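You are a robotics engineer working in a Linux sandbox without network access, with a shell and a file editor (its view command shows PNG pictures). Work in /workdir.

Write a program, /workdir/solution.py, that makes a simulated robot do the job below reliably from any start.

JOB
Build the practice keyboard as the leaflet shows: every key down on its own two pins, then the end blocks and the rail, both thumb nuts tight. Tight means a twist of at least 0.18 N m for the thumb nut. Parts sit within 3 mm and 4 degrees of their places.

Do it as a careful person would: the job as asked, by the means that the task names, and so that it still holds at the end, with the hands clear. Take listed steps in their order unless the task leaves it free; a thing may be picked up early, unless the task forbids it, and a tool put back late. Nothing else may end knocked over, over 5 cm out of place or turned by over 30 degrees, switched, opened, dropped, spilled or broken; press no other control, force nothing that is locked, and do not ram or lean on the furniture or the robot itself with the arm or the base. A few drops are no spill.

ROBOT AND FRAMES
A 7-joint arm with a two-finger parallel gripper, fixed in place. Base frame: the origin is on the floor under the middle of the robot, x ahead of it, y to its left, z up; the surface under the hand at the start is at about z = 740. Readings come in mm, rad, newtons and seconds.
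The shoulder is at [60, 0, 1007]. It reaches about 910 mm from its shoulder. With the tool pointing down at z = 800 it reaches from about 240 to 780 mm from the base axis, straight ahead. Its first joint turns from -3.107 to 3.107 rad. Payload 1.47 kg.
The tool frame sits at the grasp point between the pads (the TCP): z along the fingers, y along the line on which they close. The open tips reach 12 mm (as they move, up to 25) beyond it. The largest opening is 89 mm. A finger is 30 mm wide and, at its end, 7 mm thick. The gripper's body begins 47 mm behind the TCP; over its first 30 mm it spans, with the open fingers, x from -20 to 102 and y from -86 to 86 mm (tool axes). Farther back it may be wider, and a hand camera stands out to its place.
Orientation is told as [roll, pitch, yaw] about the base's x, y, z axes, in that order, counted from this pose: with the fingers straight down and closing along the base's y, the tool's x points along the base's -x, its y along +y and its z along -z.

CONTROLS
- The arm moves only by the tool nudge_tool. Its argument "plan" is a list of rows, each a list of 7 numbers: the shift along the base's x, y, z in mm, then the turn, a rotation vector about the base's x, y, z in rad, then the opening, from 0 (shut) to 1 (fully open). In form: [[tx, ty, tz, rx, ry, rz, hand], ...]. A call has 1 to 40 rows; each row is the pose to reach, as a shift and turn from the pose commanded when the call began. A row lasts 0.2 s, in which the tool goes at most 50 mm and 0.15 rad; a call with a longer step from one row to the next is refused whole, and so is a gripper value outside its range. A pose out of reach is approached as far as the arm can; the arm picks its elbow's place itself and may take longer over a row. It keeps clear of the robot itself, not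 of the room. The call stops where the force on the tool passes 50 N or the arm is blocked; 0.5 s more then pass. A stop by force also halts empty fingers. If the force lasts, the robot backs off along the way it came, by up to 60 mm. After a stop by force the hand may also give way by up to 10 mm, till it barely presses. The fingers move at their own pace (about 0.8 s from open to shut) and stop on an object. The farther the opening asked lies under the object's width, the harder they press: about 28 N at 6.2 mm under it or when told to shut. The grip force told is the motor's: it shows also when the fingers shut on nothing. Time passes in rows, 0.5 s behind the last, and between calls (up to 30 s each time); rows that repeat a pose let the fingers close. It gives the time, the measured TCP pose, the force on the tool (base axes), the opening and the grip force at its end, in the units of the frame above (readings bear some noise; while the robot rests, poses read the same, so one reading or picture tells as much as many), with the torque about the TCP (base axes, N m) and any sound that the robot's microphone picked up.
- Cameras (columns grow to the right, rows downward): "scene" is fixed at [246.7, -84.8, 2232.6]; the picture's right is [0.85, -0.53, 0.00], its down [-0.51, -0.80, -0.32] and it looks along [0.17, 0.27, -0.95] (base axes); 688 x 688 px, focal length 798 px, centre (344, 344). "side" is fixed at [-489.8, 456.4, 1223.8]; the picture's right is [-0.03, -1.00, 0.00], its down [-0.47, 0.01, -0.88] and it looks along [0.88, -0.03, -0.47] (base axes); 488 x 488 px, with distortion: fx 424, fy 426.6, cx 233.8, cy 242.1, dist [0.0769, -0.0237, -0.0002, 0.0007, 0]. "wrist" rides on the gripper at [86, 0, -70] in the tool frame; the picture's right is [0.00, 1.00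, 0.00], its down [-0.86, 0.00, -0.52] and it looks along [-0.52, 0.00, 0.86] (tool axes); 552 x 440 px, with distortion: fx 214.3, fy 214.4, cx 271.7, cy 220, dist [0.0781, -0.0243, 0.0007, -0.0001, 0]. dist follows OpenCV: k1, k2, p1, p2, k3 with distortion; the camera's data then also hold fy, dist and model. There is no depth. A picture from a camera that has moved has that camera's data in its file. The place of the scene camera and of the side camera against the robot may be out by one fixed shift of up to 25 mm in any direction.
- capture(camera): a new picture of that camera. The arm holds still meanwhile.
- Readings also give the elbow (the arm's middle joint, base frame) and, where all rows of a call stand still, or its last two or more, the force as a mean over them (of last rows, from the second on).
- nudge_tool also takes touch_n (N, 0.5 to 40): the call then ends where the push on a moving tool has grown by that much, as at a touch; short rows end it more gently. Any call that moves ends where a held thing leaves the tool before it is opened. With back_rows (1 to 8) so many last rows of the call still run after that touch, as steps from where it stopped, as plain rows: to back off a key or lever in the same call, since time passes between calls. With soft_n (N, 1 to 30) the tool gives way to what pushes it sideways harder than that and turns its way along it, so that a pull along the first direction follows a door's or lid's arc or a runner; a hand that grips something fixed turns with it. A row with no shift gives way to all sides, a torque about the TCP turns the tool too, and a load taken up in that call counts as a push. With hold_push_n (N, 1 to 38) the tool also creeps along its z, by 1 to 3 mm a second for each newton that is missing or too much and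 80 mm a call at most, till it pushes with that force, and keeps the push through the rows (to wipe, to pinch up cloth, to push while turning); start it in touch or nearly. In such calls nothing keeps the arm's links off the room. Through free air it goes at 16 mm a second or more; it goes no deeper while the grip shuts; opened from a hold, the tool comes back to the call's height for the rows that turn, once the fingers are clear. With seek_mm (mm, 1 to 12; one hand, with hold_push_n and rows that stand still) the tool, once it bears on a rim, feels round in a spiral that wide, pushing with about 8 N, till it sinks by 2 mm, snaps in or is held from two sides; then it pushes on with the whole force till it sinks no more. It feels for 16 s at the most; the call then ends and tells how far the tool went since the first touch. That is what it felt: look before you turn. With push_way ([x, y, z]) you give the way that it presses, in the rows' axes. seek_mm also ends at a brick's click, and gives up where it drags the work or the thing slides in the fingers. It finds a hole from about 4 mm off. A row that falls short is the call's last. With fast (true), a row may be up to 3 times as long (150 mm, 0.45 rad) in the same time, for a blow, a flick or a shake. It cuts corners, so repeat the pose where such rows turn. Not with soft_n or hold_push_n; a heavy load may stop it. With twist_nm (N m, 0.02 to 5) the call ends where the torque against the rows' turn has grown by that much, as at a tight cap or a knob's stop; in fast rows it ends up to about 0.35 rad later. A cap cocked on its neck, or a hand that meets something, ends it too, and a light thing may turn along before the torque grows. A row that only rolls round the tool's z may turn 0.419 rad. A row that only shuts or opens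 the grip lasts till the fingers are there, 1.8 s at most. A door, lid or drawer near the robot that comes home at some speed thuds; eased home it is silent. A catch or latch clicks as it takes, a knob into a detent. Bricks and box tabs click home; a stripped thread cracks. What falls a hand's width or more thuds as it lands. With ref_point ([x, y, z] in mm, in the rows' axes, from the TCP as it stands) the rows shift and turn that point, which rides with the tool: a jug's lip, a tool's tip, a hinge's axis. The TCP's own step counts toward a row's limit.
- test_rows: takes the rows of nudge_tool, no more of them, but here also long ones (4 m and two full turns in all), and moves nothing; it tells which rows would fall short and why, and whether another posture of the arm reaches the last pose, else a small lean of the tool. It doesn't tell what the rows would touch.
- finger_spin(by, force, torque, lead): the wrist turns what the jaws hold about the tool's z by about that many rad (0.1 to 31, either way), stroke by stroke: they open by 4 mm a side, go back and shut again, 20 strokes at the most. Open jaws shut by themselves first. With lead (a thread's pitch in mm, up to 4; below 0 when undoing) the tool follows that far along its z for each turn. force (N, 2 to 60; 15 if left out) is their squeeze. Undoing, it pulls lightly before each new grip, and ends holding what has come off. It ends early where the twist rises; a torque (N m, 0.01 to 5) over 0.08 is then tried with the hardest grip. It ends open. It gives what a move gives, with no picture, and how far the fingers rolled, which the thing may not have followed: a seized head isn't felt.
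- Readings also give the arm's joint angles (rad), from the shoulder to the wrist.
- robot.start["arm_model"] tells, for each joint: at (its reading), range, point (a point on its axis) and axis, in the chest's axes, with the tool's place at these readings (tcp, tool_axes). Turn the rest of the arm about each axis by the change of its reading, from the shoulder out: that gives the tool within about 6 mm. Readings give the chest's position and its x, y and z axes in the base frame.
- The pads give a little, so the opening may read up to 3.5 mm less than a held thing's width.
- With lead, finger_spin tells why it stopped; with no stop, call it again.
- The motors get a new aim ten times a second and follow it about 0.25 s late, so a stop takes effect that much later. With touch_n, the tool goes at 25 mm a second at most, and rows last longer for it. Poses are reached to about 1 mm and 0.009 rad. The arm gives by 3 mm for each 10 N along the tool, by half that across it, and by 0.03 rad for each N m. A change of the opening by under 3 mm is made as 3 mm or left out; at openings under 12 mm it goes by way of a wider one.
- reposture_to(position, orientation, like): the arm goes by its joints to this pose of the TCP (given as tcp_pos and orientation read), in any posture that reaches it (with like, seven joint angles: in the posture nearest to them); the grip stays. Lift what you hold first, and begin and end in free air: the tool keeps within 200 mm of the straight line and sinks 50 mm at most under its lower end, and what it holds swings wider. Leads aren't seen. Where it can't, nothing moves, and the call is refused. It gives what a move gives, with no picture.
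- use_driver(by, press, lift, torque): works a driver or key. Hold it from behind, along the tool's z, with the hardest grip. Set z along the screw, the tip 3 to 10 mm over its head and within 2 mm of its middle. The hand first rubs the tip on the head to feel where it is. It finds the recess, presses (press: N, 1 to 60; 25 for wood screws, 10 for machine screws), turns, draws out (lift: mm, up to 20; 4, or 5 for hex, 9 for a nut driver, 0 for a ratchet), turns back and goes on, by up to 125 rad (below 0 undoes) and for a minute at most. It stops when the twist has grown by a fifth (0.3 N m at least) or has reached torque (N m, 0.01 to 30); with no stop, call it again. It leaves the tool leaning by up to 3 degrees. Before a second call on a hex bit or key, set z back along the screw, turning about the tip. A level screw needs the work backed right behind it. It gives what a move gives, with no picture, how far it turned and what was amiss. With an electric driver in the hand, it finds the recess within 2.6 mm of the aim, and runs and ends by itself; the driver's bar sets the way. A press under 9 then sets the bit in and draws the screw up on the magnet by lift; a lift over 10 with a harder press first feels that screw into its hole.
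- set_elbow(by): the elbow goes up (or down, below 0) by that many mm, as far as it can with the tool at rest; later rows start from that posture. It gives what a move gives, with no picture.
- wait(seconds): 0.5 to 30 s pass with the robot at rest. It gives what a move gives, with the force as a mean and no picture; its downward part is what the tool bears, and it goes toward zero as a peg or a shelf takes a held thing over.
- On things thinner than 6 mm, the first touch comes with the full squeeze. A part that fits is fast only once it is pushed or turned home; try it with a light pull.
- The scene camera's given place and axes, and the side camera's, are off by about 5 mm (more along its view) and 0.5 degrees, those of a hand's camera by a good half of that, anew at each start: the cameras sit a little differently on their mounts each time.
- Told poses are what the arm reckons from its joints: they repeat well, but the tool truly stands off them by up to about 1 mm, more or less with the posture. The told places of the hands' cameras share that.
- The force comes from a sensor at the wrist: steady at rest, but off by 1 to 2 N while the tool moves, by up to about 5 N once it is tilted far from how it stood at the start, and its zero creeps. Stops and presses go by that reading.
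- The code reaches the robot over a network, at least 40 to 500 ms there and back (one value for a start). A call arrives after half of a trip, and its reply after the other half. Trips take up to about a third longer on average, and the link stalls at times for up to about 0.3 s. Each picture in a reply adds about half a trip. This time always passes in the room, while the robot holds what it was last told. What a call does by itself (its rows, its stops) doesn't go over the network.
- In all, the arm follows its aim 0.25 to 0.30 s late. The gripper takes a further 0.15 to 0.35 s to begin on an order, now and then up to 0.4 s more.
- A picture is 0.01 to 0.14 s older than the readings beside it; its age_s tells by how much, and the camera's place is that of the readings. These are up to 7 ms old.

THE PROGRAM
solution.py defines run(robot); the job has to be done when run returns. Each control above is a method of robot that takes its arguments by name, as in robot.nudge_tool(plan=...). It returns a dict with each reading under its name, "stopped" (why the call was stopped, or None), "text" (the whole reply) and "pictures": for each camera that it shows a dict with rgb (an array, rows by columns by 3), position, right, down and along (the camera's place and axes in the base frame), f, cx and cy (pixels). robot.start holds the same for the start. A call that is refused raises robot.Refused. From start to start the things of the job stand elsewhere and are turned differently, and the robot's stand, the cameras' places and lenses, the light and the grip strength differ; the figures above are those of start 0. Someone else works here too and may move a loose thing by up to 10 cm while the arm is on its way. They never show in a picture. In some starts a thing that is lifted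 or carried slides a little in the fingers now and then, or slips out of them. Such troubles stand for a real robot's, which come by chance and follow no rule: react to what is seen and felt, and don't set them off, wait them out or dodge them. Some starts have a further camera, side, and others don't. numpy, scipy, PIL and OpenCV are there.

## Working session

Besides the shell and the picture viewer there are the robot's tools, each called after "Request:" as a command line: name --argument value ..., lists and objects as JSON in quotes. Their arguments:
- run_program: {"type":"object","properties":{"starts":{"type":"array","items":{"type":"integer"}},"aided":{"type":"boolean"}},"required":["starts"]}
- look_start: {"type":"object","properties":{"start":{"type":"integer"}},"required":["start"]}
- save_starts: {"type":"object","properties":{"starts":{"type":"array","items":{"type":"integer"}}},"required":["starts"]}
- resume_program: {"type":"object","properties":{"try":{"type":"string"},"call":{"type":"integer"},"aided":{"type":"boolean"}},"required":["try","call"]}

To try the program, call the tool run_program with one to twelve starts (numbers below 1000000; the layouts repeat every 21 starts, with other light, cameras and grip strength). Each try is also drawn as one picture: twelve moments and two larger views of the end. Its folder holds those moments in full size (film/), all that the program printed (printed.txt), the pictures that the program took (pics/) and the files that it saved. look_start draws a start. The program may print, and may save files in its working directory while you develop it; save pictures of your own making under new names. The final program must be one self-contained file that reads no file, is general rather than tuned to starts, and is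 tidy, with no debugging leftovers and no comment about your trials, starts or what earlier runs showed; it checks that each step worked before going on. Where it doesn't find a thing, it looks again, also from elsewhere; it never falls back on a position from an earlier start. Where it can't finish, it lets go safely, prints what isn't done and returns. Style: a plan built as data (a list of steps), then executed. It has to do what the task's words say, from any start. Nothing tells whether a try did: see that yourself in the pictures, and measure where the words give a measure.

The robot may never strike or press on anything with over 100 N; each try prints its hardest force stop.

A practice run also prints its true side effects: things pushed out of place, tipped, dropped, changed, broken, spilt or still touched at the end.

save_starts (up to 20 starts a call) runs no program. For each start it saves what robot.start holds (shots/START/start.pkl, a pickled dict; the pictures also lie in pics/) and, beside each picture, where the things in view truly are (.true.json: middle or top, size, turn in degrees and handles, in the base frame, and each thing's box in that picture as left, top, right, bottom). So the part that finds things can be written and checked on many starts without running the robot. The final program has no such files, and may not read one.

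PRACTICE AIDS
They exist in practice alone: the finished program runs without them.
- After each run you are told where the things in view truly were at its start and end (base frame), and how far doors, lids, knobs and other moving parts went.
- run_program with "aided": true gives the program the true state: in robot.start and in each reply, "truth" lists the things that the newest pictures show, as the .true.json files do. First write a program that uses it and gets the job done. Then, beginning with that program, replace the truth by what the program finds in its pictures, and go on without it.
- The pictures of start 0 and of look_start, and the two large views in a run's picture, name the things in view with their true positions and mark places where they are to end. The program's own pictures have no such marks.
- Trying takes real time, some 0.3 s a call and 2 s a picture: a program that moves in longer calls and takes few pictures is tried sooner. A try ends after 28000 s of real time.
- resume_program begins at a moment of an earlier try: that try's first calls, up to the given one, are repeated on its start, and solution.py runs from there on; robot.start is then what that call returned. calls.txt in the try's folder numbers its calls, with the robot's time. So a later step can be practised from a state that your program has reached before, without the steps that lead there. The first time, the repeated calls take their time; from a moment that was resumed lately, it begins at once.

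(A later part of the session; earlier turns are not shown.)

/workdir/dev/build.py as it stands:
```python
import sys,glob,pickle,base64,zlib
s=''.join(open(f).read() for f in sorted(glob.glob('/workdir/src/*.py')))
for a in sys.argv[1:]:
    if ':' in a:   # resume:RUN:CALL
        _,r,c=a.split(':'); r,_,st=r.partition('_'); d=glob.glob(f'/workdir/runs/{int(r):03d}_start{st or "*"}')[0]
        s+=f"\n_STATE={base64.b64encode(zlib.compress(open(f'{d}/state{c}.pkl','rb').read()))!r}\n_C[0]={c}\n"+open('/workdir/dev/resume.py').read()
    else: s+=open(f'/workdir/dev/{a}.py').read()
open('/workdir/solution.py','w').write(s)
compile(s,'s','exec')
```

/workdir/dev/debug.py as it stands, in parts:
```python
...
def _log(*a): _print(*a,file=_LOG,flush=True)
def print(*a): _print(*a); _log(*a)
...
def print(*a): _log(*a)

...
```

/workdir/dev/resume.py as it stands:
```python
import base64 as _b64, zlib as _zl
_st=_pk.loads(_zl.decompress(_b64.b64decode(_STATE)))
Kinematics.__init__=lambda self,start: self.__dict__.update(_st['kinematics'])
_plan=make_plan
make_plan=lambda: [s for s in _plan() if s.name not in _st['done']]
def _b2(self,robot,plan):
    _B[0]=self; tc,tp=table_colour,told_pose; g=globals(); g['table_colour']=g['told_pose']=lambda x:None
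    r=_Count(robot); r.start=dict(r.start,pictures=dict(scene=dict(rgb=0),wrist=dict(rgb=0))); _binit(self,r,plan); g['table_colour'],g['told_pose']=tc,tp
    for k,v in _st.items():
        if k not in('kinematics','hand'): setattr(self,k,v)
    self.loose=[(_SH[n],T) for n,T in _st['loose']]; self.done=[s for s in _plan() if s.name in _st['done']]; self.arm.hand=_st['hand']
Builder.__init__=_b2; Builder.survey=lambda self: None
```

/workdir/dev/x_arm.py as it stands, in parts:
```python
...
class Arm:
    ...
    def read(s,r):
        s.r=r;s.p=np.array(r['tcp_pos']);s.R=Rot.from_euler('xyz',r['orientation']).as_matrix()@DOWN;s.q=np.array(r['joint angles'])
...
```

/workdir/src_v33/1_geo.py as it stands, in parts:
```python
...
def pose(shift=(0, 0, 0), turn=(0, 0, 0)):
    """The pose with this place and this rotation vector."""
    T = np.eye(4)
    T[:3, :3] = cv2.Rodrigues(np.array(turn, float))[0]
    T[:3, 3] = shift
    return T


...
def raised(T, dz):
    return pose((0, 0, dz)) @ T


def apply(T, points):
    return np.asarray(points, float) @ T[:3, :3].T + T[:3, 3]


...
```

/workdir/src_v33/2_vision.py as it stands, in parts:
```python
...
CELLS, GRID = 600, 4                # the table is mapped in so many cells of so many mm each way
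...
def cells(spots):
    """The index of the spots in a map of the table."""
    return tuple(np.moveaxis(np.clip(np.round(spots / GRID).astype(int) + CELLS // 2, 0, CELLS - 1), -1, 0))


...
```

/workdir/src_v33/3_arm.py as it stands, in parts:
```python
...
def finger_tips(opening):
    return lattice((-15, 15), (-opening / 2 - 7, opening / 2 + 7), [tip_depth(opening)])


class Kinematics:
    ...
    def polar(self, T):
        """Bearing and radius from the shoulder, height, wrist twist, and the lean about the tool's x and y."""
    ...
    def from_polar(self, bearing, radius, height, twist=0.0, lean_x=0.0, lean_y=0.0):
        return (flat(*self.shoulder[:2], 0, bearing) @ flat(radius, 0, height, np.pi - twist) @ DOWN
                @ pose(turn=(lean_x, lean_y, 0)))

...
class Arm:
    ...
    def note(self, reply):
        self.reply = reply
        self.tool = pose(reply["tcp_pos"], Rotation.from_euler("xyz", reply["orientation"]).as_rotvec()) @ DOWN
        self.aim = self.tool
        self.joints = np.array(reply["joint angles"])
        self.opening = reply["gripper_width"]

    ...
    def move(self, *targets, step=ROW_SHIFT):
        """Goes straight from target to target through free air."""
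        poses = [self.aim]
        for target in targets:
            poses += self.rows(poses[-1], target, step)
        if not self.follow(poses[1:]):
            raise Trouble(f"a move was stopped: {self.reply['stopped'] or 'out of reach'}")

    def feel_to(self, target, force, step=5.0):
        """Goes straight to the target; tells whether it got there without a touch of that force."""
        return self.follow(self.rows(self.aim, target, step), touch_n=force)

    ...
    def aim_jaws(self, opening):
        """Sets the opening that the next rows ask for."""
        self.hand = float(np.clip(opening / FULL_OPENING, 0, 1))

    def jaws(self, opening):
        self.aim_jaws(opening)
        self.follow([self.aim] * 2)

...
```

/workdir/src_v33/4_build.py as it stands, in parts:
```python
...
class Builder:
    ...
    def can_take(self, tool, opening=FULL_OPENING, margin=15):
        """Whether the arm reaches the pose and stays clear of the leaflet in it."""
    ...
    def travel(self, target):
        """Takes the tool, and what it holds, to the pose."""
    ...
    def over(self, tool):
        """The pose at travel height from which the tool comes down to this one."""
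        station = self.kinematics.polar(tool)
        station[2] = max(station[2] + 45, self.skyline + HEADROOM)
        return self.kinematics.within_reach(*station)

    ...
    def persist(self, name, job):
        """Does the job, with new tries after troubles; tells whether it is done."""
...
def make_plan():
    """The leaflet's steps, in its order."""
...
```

```bash
cd /workdir; python3 - <<'E'
import glob,re
for f in sorted(glob.glob('runs/0*/log.txt')):
    L=open(f).read().split('\n'); last=None
    for i,l in enumerate(L):
        if 'found' in l and ' up ' in l: last=l.strip()
        if 'take for rest [4]' in l:
            out=''
            for m in L[i+1:i+60]:
                if 'TROUBLE' in m: out=m.strip()[:90]; break
                if 'put_down' in m and '!' in m: out='down'; 
                if 'take for rest [0]' in m: out+=' retake'; continue
                if 'found' in m and ' up ' in m: out+=' -> '+re.sub(r'.*(up \[.*\]).*',r'\1',m.strip()); break
            print(f[5:17],re.sub(r'found \d+ (.*?) \d\.\d+ .*(up \[.*\]).*',r'\1 \2',last or ''),'|',out)
E
```

```text
015_start17/  | TROUBLE ('no free way was found',) 69.4 call 29
015_start17/  | down -> up [0.03, -0.09, 1.0]
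015_start17/ NOTE thumb nut up [0.03, -0.09, 1.0] | TROUBLE ('no free way was found',) 270.4 call 108
015_start17/ NOTE thumb nut up [0.03, -0.09, 1.0] | down -> up [1.0, 0.01, 0.08]
015_start17/ NOTE end block up [1.0, 0.0, 0.03] | TROUBLE ('no free way was found',) 639.4 call 240
015_start17/ NOTE end block up [1.0, 0.0, 0.03] | TROUBLE ('no free way was found',) 706.3 call 264
015_start17/ NOTE end block up [1.0, 0.0, 0.03] | down -> up [0.0, -0.0, -1.0]
015_start17/ NOTE black key up [0.0, -0.0, -1.0] | down -> up [0.03, 0.01, 1.0]
015_start17/ NOTE black key up [0.03, 0.01, 1.0] | TROUBLE ('no free way was found',) 1017.6 call 379
017_start17/  | down -> up [0.01, -0.0, -1.0]
017_start17/ NOTE C up [0.01, -0.0, -1.0] | down -> up [0.0, -0.0, 1.0]
017_start17/ NOTE C up [0.0, -0.0, 1.0] | down -> up [0.05, -0.04, -1.0]
017_start17/ NOTE thumb nut up [0.08, -0.08, -0.99] | down -> up [-0.02, 0.0, -1.0]
017_start17/ NOTE thumb nut up [-0.02, 0.0, -1.0] | down -> up [-0.99, 0.0, -0.17]
017_start17/ NOTE black key up [-0.99, 0.0, -0.17] | down -> up [-0.01, -0.0, 1.0]
017_start17/ NOTE black key up [-0.01, -0.0, 1.0] | down -> up [1.0, -0.01, -0.07]
017_start17/ NOTE end block up [1.0, -0.01, -0.07] | down -> up [0.03, -0.0, 1.0]
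017_start17/ NOTE end block up [0.03, -0.0, 1.0] | down -> up [-1.0, 0.0, -0.03]
017_start17/ NOTE E up [-1.0, 0.0, -0.03] | down -> up [-0.01, -0.0, 1.0]
017_start17/ NOTE E up [-0.01, -0.0, 1.0] | down -> up [-0.1, -0.01, -0.99]
017_start17/ NOTE black key up [-0.1, -0.01, -0.99] | down -> up [0.05, 0.0, 1.0]
017_start17/ NOTE black key up [0.05, 0.0, 1.0] | down -> up [-0.01, -0.01, 1.0]
017_start17/ NOTE end block up [-0.01, -0.01, 1.0] | down -> up [0.04, 0.0, 1.0]
018_start6/l NOTE black key up [1.0, 0.01, -0.1] | down -> up [-0.01, -0.0, 1.0]
021_start1/l NOTE black key up [-0.99, -0.0, -0.15] | down -> up [-0.02, -0.01, 1.0]
021_start13/ NOTE black key up [-0.98, -0.0, -0.19] | down -> up [0.0, -0.0, 1.0]
021_start6/l NOTE B up [-1.0, 0.0, -0.04] | TROUBLE ('the grip is 0 mm wide instead of 20',) 534.3 call 251
021_start6/l NOTE B up [-1.0, 0.0, -0.05] | TROUBLE ('the way was cut short: stopped in row 20: the held thing left the tool; the comm
022_start4/l NOTE C up [0.01, 0.01, -1.0] | down -> up [-0.05, -0.0, 1.0]
022_start4/l NOTE E up [-1.0, 0.0, -0.01] | down -> up [-0.05, -0.0, 1.0]
022_start9/l NOTE C up [1.0, 0.0, -0.02] | down -> up [-0.02, -0.01, 1.0]
022_start9/l NOTE E up [-1.0, 0.0, -0.02] | down -> up [0.02, -0.01, 1.0]
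022_start9/l NOTE E up [-1.0, 0.0, -0.01] | TROUBLE ('the way was cut short: stopped in row 4: the held thing left the tool; the comma
023_start15/ NOTE D up [-1.0, -0.04, 0.01] | down -> up [0.03, -0.01, 1.0]
024_start9/l NOTE high C up [-1.0, 0.0, -0.03] | down -> up [0.0, -0.0, 1.0]
024_start9/l NOTE black key up [1.0, -0.0, -0.05] | down -> up [0.0, -0.01, 1.0]
024_start9/l NOTE black key up [0.99, -0.0, -0.11] | down -> up [-0.02, -0.0, 1.0]
024_start9/l NOTE black key up [0.99, 0.0, -0.17] | TROUBLE ('it has slipped out of the fingers',) 1930.5 call 853
024_start9/l NOTE end block up [-0.0, -0.01, 1.0] | down -> up [-0.02, -0.0, 1.0]
024_start9/l NOTE thumb nut up [0.13, -0.02, 0.99] | down -> up [-0.02, 0.02, 1.0]
025_start14/ NOTE high C up [-1.0, 0.0, -0.02] | down -> up [-0.0, -0.0, 1.0]
025_start14/ NOTE black key up [-0.99, 0.0, -0.17] | down -> up [-0.0, -0.01, 1.0]
025_start14/ NOTE black key up [-0.99, 0.0, -0.16] | down -> up [-0.01, -0.0, 1.0]
025_start14/ NOTE black key up [-0.98, -0.01, -0.18] | down -> up [-0.01, -0.01, 1.0]
025_start14/ NOTE end block up [0.99, 0.01, 0.11] | down -> up [-0.02, -0.0, 1.0]
025_start14/ NOTE thumb nut up [0.05, 0.04, -1.0] | down -> up [-0.07, -0.02, -1.0]
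025_start4/l NOTE high C up [-0.04, -0.01, -1.0] | down -> up [0.01, -0.0, 1.0]
025_start4/l NOTE black key up [0.99, -0.0, -0.15] | down -> up [0.0, 0.0, 1.0]
025_start4/l NOTE black key up [0.99, -0.0, -0.17] | down -> up [-0.03, 0.0, 1.0]
025_start4/l NOTE thumb nut up [-0.74, -0.03, 0.67] | TROUBLE ('it does not come up freely',) 2868.7 call 1189
025_start8/l NOTE high C up [-1.0, -0.0, -0.02] | down -> up [0.01, -0.0, 1.0]
025_start8/l NOTE black key up [0.99, 0.01, -0.1] | down -> up [0.0, -0.0, 1.0]
025_start8/l NOTE black key up [-0.98, -0.0, -0.19] | down -> up [0.02, -0.0, 1.0]
025_start8/l NOTE thumb nut up [1.0, -0.05, -0.04] | down -> up [-0.05, -0.04, 1.0]
026_start31/ NOTE thumb nut up [0.03, -0.01, 1.0] | down -> up [0.07, 0.02, 1.0]
026_start32/ NOTE end block up [0.01, -0.01, 1.0] | down -> up [-0.02, -0.0, 1.0]
028_start34/ NOTE black key up [0.98, -0.0, -0.19] | down -> up [0.05, 0.01, 1.0]
028_start34/ NOTE black key up [0.99, 0.01, -0.14] | down -> up [-0.01, -0.0, 1.0]
028_start34/ NOTE thumb nut up [1.0, 0.04, -0.03] | down -> up [-0.02, 0.02, 1.0]
028_start39/ NOTE black key up [-1.0, 0.0, -0.04] | TROUBLE ('the way was cut short: stopped in row 24: the held thing left the tool; the comm
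033_start205 NOTE C up [1.0, -0.0, -0.03] | TROUBLE ('the grip is 0 mm wide instead of 13',) 178.5 call 72
033_start205 NOTE C up [1.0, -0.0, 0.01] | TROUBLE ('it does not come up freely',) 324.7 call 117
033_start205 NOTE C up [0.99, -0.0, -0.11] | TROUBLE ('it does not come up freely',) 439.1 call 156
033_start205 NOTE C up [1.0, 0.0, -0.04] | down -> up [0.03, -0.0, 1.0]
```

```bash
cd /workdir; cat src/3_arm.py
```

```text
# ---------------------------------------------------------------------------- the arm

DOWN = np.diag([-1.0, 1.0, -1.0, 1.0])                      # the tool at orientation [0, 0, 0]
FULL_OPENING = 89.0
ROW_SHIFT, ROW_TURN, MOST_ROWS = 45.0, 0.135, 40
CAMERA_MOUNT = pose((86.25, 0, -70), turn_of(np.array([[0, -0.8559, -0.5172], [1, 0, 0], [0, -0.5172, 0.8559]])))


def tip_depth(opening):
    """How far the finger tips reach beyond the TCP; the fingers swing on 55 mm links."""
    return np.sqrt(55.0 ** 2 - (opening / 2 - 9) ** 2) - 30


def hand_boxes(opening):
    """The hand, without its camera, as boxes in the tool frame."""
    inner, tip = opening / 2, tip_depth(opening)
    fingers = [(-16, 16, inner - 0.5, inner + 9, -60, tip + 1), (-21, 21, inner, inner + 16, -60, tip - 18),
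               (-24, 24, inner + 2, inner + 44, -80, tip - 40)]
    mirrored = [(x0, x1, -y1, -y0, z0, z1) for x0, x1, y0, y1, z0, z1 in fingers]
    return fingers + mirrored + [(-40, 42, -66, 66, -150, -46)]


@cache
def hand_points(opening, fine=False):
    """Points throughout the hand and its camera; the fine ones also ring the wrist joint, which may be on any side."""
    boxes = hand_boxes(opening) + [(40, 110, -30, 30, -130, -47), (-50, 50, -50, 50, -260, -150)]
    points = [box_points(box, (box[3] - box[2]) ** 0.6 if fine else 45) for box in boxes]
    return np.vstack(points + [disc(0, 0, -245, radius, 48) for radius in (80, 100, 120) if fine])


def finger_tips(opening):
    return lattice((-15, 15), (-opening / 2 - 7, opening / 2 + 7), [tip_depth(opening)])


class Kinematics:
    """The arm's geometry, to tell beforehand which poses it reaches and how."""

    def __init__(self, start):
        model = start["arm_model"]
        chest = pose(start["chest position"], turn_of(np.array(start["chest axes"]).T))
        self.zero, self.limits = np.array(model["at"]), np.array(model["range"])
        self.points = apply(chest, model["point"])
        self.axes = np.array(model["axis"]) @ chest[:3, :3].T
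        self.axes /= norm(self.axes, axis=1, keepdims=True)
        self.tool = chest @ pose(model["tcp"], turn_of(np.array(model["tool_axes"]).T))
        self.shoulder, elbow, wrist = self.points[[1, 3, 5]]
        self.stretch = norm(elbow - self.shoulder) + norm(wrist - elbow)
        x, y, self.wrist_z = apply(inv(self.tool), wrist)
        self.wrist_offset = np.hypot(x, y)

    def forward(self, joints):
        """The tool's pose, and each joint's point and axis."""
        T, points, axes = np.eye(4), [], []
        for point, axis, angle in zip(self.points, self.axes, joints - self.zero):
            points.append(T[:3, :3] @ point + T[:3, 3])
            axes.append(T[:3, :3] @ axis)
            turn = pose(turn=axis * angle)
            turn[:3, 3] = point - turn[:3, :3] @ point
            T = T @ turn
        return T @ self.tool, np.array(points), np.array(axes)

    def spare_reach(self, T):
        x, y, z = apply(inv(T), self.shoulder)
        return self.stretch - np.hypot(np.hypot(x, y) - self.wrist_offset, z - self.wrist_z)

    def polar(self, T):
        """Bearing and radius from the shoulder, height, wrist twist, and the lean about the tool's x and y."""
        x, y = T[:2, 3] - self.shoulder[:2]
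        bearing = np.arctan2(y, x)
        R = T @ DOWN
        axis = np.cross(R[2, :3], (0, 0, 1))
        lean = axis / (norm(axis) + 1e-12) * np.arctan2(norm(axis), R[2, 2])
        twist = wrap(np.pi + bearing - yaw_of(R @ pose(turn=-lean)))
        return np.array([bearing, np.hypot(x, y), T[2, 3], twist, -lean[0], lean[1]])

    def from_polar(self, bearing, radius, height, twist=0.0, lean_x=0.0, lean_y=0.0):
        return (flat(*self.shoulder[:2], 0, bearing) @ flat(radius, 0, height, np.pi - twist) @ DOWN
                @ pose(turn=(lean_x, lean_y, 0)))

    def within_reach(self, bearing, radius, *others):
        """As from_polar, but drawn in towards the shoulder as far as the arm's length requires."""
        while radius > 300 and self.spare_reach(self.from_polar(bearing, radius, *others)) < 9:
            radius -= 5
        return self.from_polar(bearing, radius, *others)

    def closer(self, joints, T, mobility, rows=6):
        """One step from these joint angles towards the pose (with rows=3, its place only), and the miss before it."""
        tool, points, axes = self.forward(joints)
        low, high = self.limits[:, 0] + 0.07, self.limits[:, 1] - 0.07
        miss = np.r_[(T - tool)[:3, 3] / 300, turn_of(T @ inv(tool))][:rows]
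        mobility = mobility * np.where((joints <= low) | (joints >= high), 0.02, 1)
        rates = np.vstack([np.cross(axes, tool[:3, 3] - points).T / 300, axes.T])[:rows] * mobility
        step = mobility * (rates.T @ np.linalg.solve(rates @ rates.T + 1e-5 * np.eye(rows), miss))
        return np.clip(joints + step * 0.4 / max(np.abs(step).max(), 0.4), low, high), np.abs(miss).max()

    def solve(self, T, last=0.0):
        """Joint angles that reach T with the elbow well up, or None.

        The last joint has a gap in its range. There it keeps to the side of the angle last, and
        the elbow swings aside to make up for what is missing.
        """
        if self.spare_reach(T) < 7:
            return None
        bearing, _, _, twist, _, _ = self.polar(T)
        other = twist - np.sign(twist) * 2 * np.pi
        twists = [other, twist] if abs(twist) > 3.05 and last * twist < 0 else [twist, other][:1 + (abs(twist) > 2.4)]
        for twist, swing in product(twists, (0, 1, 1.6) if abs(twist) > 2.8 else (0,)):
            swing *= np.sign(twist)
            joints = np.array([bearing + swing, 0.4, -swing, 1.5, 0, 1.1, np.clip(twist, -2.98, 2.98)])
            for _ in range(50):
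                joints, miss = self.closer(joints, T, np.array([1, 1, 0.15, 1, 1, 1, 1]))
                if miss < 1e-3:
                    break
            if miss < 1e-3 and abs(joints[2] + swing) < 0.9 and abs(joints[1] * np.sin(joints[2])) < 0.7:
                return joints
        return None

    def postures(self, start, end):
        """Joint angles by which the arm gets from one posture to another while the TCP stays about the latter's."""
        goal, postures = self.forward(end)[0], []
        for joints in np.linspace(start, end, int(np.abs(end - start).max() / 0.9) + 2)[1:]:
            for _ in range(8):
                joints, _ = self.closer(joints, goal, np.array([1, 1, 1, 1, 0.1, 0.1, 0.1]), 3)
            postures.append(joints)
        return postures


class Arm:
    """Moves the tool. tool is where it was measured, aim where it is commanded to be."""

    def __init__(self, robot):
        self.robot = robot
        self.kinematics = Kinematics(robot.start)
        self.hand = 1.0
        self.note(robot.start)

    def note(self, reply):
        self.reply = reply
        self.tool = pose(reply["tcp_pos"], Rotation.from_euler("xyz", reply["orientation"]).as_rotvec()) @ DOWN
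        self.aim = self.tool
        self.joints = np.array(reply["joint angles"])
        self.opening = reply["gripper_width"]

    def follow(self, poses, **options):
        """Runs through the poses, a row each; tells whether nothing stopped it."""
        for first in range(0, len(poses), MOST_ROWS):
            rows = poses[first:first + MOST_ROWS]
            plan = [[*map(float, (T - self.aim)[:3, 3]), *map(float, turn_of(T @ inv(self.aim))), self.hand]
                    for T in rows]
            self.note(self.robot.nudge_tool(plan=plan, **options))
            shift, turn = norm((self.tool - rows[-1])[:3, 3]), norm(turn_of(self.tool @ inv(rows[-1])))
            if self.reply["stopped"] or "out of reach" in self.reply["text"] and (shift > 3 or turn > 0.03):
                return False
            if shift < 2.5 and turn < 0.02:
                self.aim = between(rows[-1], self.tool, 0.25)
        return True

    @staticmethod
    def rows(start, end, step=ROW_SHIFT):
        count = int(max(norm((end - start)[:3, 3]) / step, norm(turn_of(end @ inv(start))) / ROW_TURN)) + 1
        return [between(start, end, (i + 1) / count) for i in range(count)]

    def move(self, *targets, step=ROW_SHIFT):
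        """Goes straight from target to target through free air."""
        poses = [self.aim]
        for target in targets:
            poses += self.rows(poses[-1], target, step)
        if not self.follow(poses[1:]):
            raise Trouble(f"a move was stopped: {self.reply['stopped'] or 'out of reach'}")

    def feel_to(self, target, force, step=5.0):
        """Goes straight to the target; tells whether it got there without a touch of that force."""
        return self.follow(self.rows(self.aim, target, step), touch_n=force)

    def rise_to(self, height, step=ROW_SHIFT):
        bearing, radius, now, *turns = self.kinematics.polar(self.aim)
        if now < height - 1:
            stages = min(now + 30, height), height
            self.move(*(self.kinematics.within_reach(bearing, radius, z, *turns) for z in stages), step=step)

    def settle(self, target, spots, within):
        """Closes in on the target till the spots (tool frame) are that near to their places.

        The arm leaves out steps of under a millimetre or half a degree, so it backs off and
        comes in again, a little differently each time.
        """
        for k in range(14):
            miss = norm((apply(target, spots) - apply(self.tool, spots))[:, :2], axis=1)
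            if (miss < np.multiply(within, 1 + 0.05 * k)).all() and abs((self.tool - target)[2, 3]) < 1.2:
                return
            away = pose((2.2 * np.cos(2.4 * k), 2.2 * np.sin(2.4 * k), 1.5)) @ target
            self.move(away @ pose(turn=(0, 0, (0.013 + 0.001 * k) * (-1) ** k)), target, step=10)

    def aim_jaws(self, opening):
        """Sets the opening that the next rows ask for."""
        self.hand = float(np.clip(opening / FULL_OPENING, 0, 1))

    def jaws(self, opening):
        self.aim_jaws(opening)
        self.follow([self.aim] * 2)

    def path(self, target, height, inward):
        """Up to the height, round the shoulder with the wrist inside its range, and down."""
        start, end = self.kinematics.polar(self.aim), self.kinematics.polar(target)
        start[3] = self.joints[6] + wrap(start[3] - self.joints[6])
        joints = self.kinematics.solve(target, self.joints[6])
        if joints is None:
            raise Trouble("a pose is out of reach")
        end[3] = joints[6] + wrap(end[3] - joints[6])
        start[2] = end[2] = max(height, min(start[2], end[2]))
        stations = [start, end]
        if inward:
            radius = max(min(start[1], end[1]) - inward, 300)
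            stations[1:1] = [np.r_[s[0], radius, s[2:]] for s in (start, end)]
        marks = [self.aim, self.kinematics.within_reach(*start)]
        for a, b in zip(stations, stations[1:]):
            swing, out, _, twist, *lean = b - a
            turn = abs(swing - twist) + norm(lean)
            count = int(max(np.hypot(swing * max(a[1], b[1]), out) / ROW_SHIFT, turn / ROW_TURN)) + 1
            marks += [self.kinematics.within_reach(*(a + (b - a) * (i + 1) / count)) for i in range(count)]
        return [row for a, b in zip(marks, marks[1:]) for row in self.rows(a, b)] + self.rows(marks[-1], target, 25)

    def reposture(self, joints):
        """Goes to about these joint angles; tells whether it did."""
        tool = self.kinematics.forward(joints)[0]
        orientation = Rotation.from_matrix((tool @ DOWN)[:3, :3]).as_euler("xyz")
        try:
            self.note(self.robot.reposture_to(position=tool[:3, 3].tolist(), orientation=orientation.tolist(),
                                              like=joints.tolist()))
        except self.robot.Refused:
            return False
        return not self.reply["stopped"]

    def solids(self):
        """The arm and the hand as (pose, boxes), for what they hide."""
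        points = np.vstack([self.kinematics.forward(self.joints)[1][[0, 1, 3, 5]], apply(self.tool, (0, 0, -100))])
        links = np.vstack([np.linspace(a, b, 6) for a, b in zip(points, points[1:])])
        return [(np.eye(4), [np.repeat(point, 2) + (-85, 85) * 3 for point in links]),
                (self.tool, hand_boxes(self.opening))]
```

```bash
cd /workdir
cat > dev/x_corner.py <<'E'

def run(robot):
    plan=make_plan(); b=Builder(robot,plan); b.persist("survey",b.survey)
    room=cv2.distanceTransform(cv2.medianBlur(b.free.astype(np.uint8),3),cv2.DIST_L2,5)[cells(b.table)]*GRID
    r=norm(b.table-b.kinematics.shoulder[:2],axis=1)
    spot=b.table[np.argmax(room*(r>400)*(r<620))]; _log('X spot',spot,room[np.argmax(room*(r>400)*(r<620))])
    bearing,radius=b.kinematics.polar(pose(np.r_[spot,0]))[:2]
    for lean in (0,0.26,0.52,0.785,-0.785,1.0):
        for op in (32,20,0):
            tool=b.kinematics.from_polar(bearing,radius,b.level,1.5 if abs(lean)>0.6 else 0,0,lean)
            if not b.can_take(raised(tool,30)): _log('X no',lean); continue
            tool=raised(tool,b.level-apply(tool,finger_tips(op))[:,2].min())
            b.arm.aim_jaws(op); b.travel(b.over(tool)); b.arm.move(raised(tool,14),step=12); b.arm.jaws(op)
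            b.arm.feel_to(raised(tool,-12),3,1.0)
            f=b.arm.robot.wait(seconds=0.5); b.arm.note(f)
            _log('X lean',lean,'op',op,b.arm.opening,'tip over table',round(apply(b.arm.tool,finger_tips(b.arm.opening))[:,2].min()-b.level,2),f['ft_force'])
            b.arm.move(raised(tool,30),b.over(tool),step=20)
            if op==20 and abs(lean)>0.1: break
E
python3 dev/build.py debug x_corner
```

```text
(no output)
```

Request:
run_program --starts '[205]' --aided true

```text
start 205: the program ran to its end; ended at 236 s after 104 calls; force stops 0; side effects: none; picture: runs/034_start205/film.png
truly, at the start (base frame, mm): key bed middle [496.0, 19.0, 776.0], turned -92.0 degrees; red dot piano key middle [409.0, 281.0, 750.0], turned 177.0 degrees; orange dot piano key middle [240.0, -169.0, 750.0], turned 6.0 degrees; yellow dot piano key middle [361.0, -290.0, 750.0], turned -12.0 degrees; green dot piano key middle [596.0, 269.0, 750.0], turned -176.0 degrees; blue dot piano key middle [284.0, 306.0, 750.0], turned -12.0 degrees; purple dot piano key middle [487.0, -282.0, 750.0], turned -6.0 degrees; pink dot piano key middle [470.0, 265.0, 750.0], turned -174.0 degrees; wide red dot piano key middle [437.0, -479.0, 750.0], turned 117.0 degrees; black piano key middle [354.0, 229.0, 755.0], turned 178.0 degrees; black piano key middle [534.0, 263.0, 755.0], turned -167.0 degrees; black piano key middle [298.0, -296.0, 755.0], turned -5.0 degrees; black piano key middle [567.0, -244.0, 755.0], turned -26.0 degrees; black piano key middle [423.0, -231.0, 755.0], turned -2.0 degrees; end block middle [538.0, 455.0, 755.0], turned 121.0 degrees; end block middle [609.0, -421.0, 755.0], turned -28.0 degrees
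truly, at the end (base frame, mm): key bed middle [496.0, 19.0, 776.0], turned -92.0 degrees; red dot piano key middle [409.0, 281.0, 750.0], turned 177.0 degrees; orange dot piano key middle [240.0, -169.0, 750.0], turned 6.0 degrees; yellow dot piano key middle [361.0, -290.0, 750.0], turned -12.0 degrees; green dot piano key middle [596.0, 269.0, 750.0], turned -176.0 degrees; blue dot piano key middle [284.0, 306.0, 750.0], turned -12.0 degrees; purple dot piano key middle [487.0, -282.0, 750.0], turned -6.0 degrees; pink dot piano key middle [470.0, 265.0, 750.0], turned -174.0 degrees; wide red dot piano key middle [437.0, -479.0, 750.0], turned 117.0 degrees; black piano key middle [354.0, 229.0, 755.0], turned 178.0 degrees; black piano key middle [534.0, 263.0, 755.0], turned -167.0 degrees; black piano key middle [298.0, -296.0, 755.0], turned -5.0 degrees; black piano key middle [567.0, -244.0, 755.0], turned -26.0 degrees; black piano key middle [423.0, -231.0, 755.0], turned -2.0 degrees; end block middle [542.0, 456.0, 755.0], turned 121.0 degrees; end block middle [609.0, -421.0, 755.0], turned -28.0 degrees
```

```bash
cd /workdir; grep -E "^X|TROUBLE" runs/034_start205/log.txt
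```

```text
X spot [360. 488.] 103.12558
X lean 0 op 32 32.0 tip over table 0.31 [-0.2, -0.3, 0.1]
X lean 0 op 20 20.2 tip over table 0.52 [-0.1, -0.1, 0.1]
X lean 0 op 0 0.0 tip over table 0.24 [-0.2, -0.3, 0.1]
X lean 0.26 op 32 32.0 tip over table 0.19 [-0.1, 0.1, 0.4]
X lean 0.26 op 20 20.2 tip over table 0.5 [-0.1, -0.2, 0.2]
X lean 0.52 op 32 32.0 tip over table 0.25 [-0.1, -0.2, -0.1]
X lean 0.52 op 20 20.2 tip over table 0.22 [0.0, 0.1, -0.2]
X lean 0.785 op 32 32.0 tip over table -0.02 [-0.1, 0.3, 0.4]
X lean 0.785 op 20 20.2 tip over table 0.07 [0.0, 0.2, 0.1]
X lean -0.785 op 32 32.0 tip over table 18.83 [-0.3, 0.0, -0.3]
X lean -0.785 op 20 20.2 tip over table 18.58 [-0.4, 0.1, -0.3]
X lean 1.0 op 32 32.0 tip over table 0.26 [-0.2, 0.3, 0.0]
X lean 1.0 op 20 20.2 tip over table 0.1 [-0.2, 0.4, 0.2]
```

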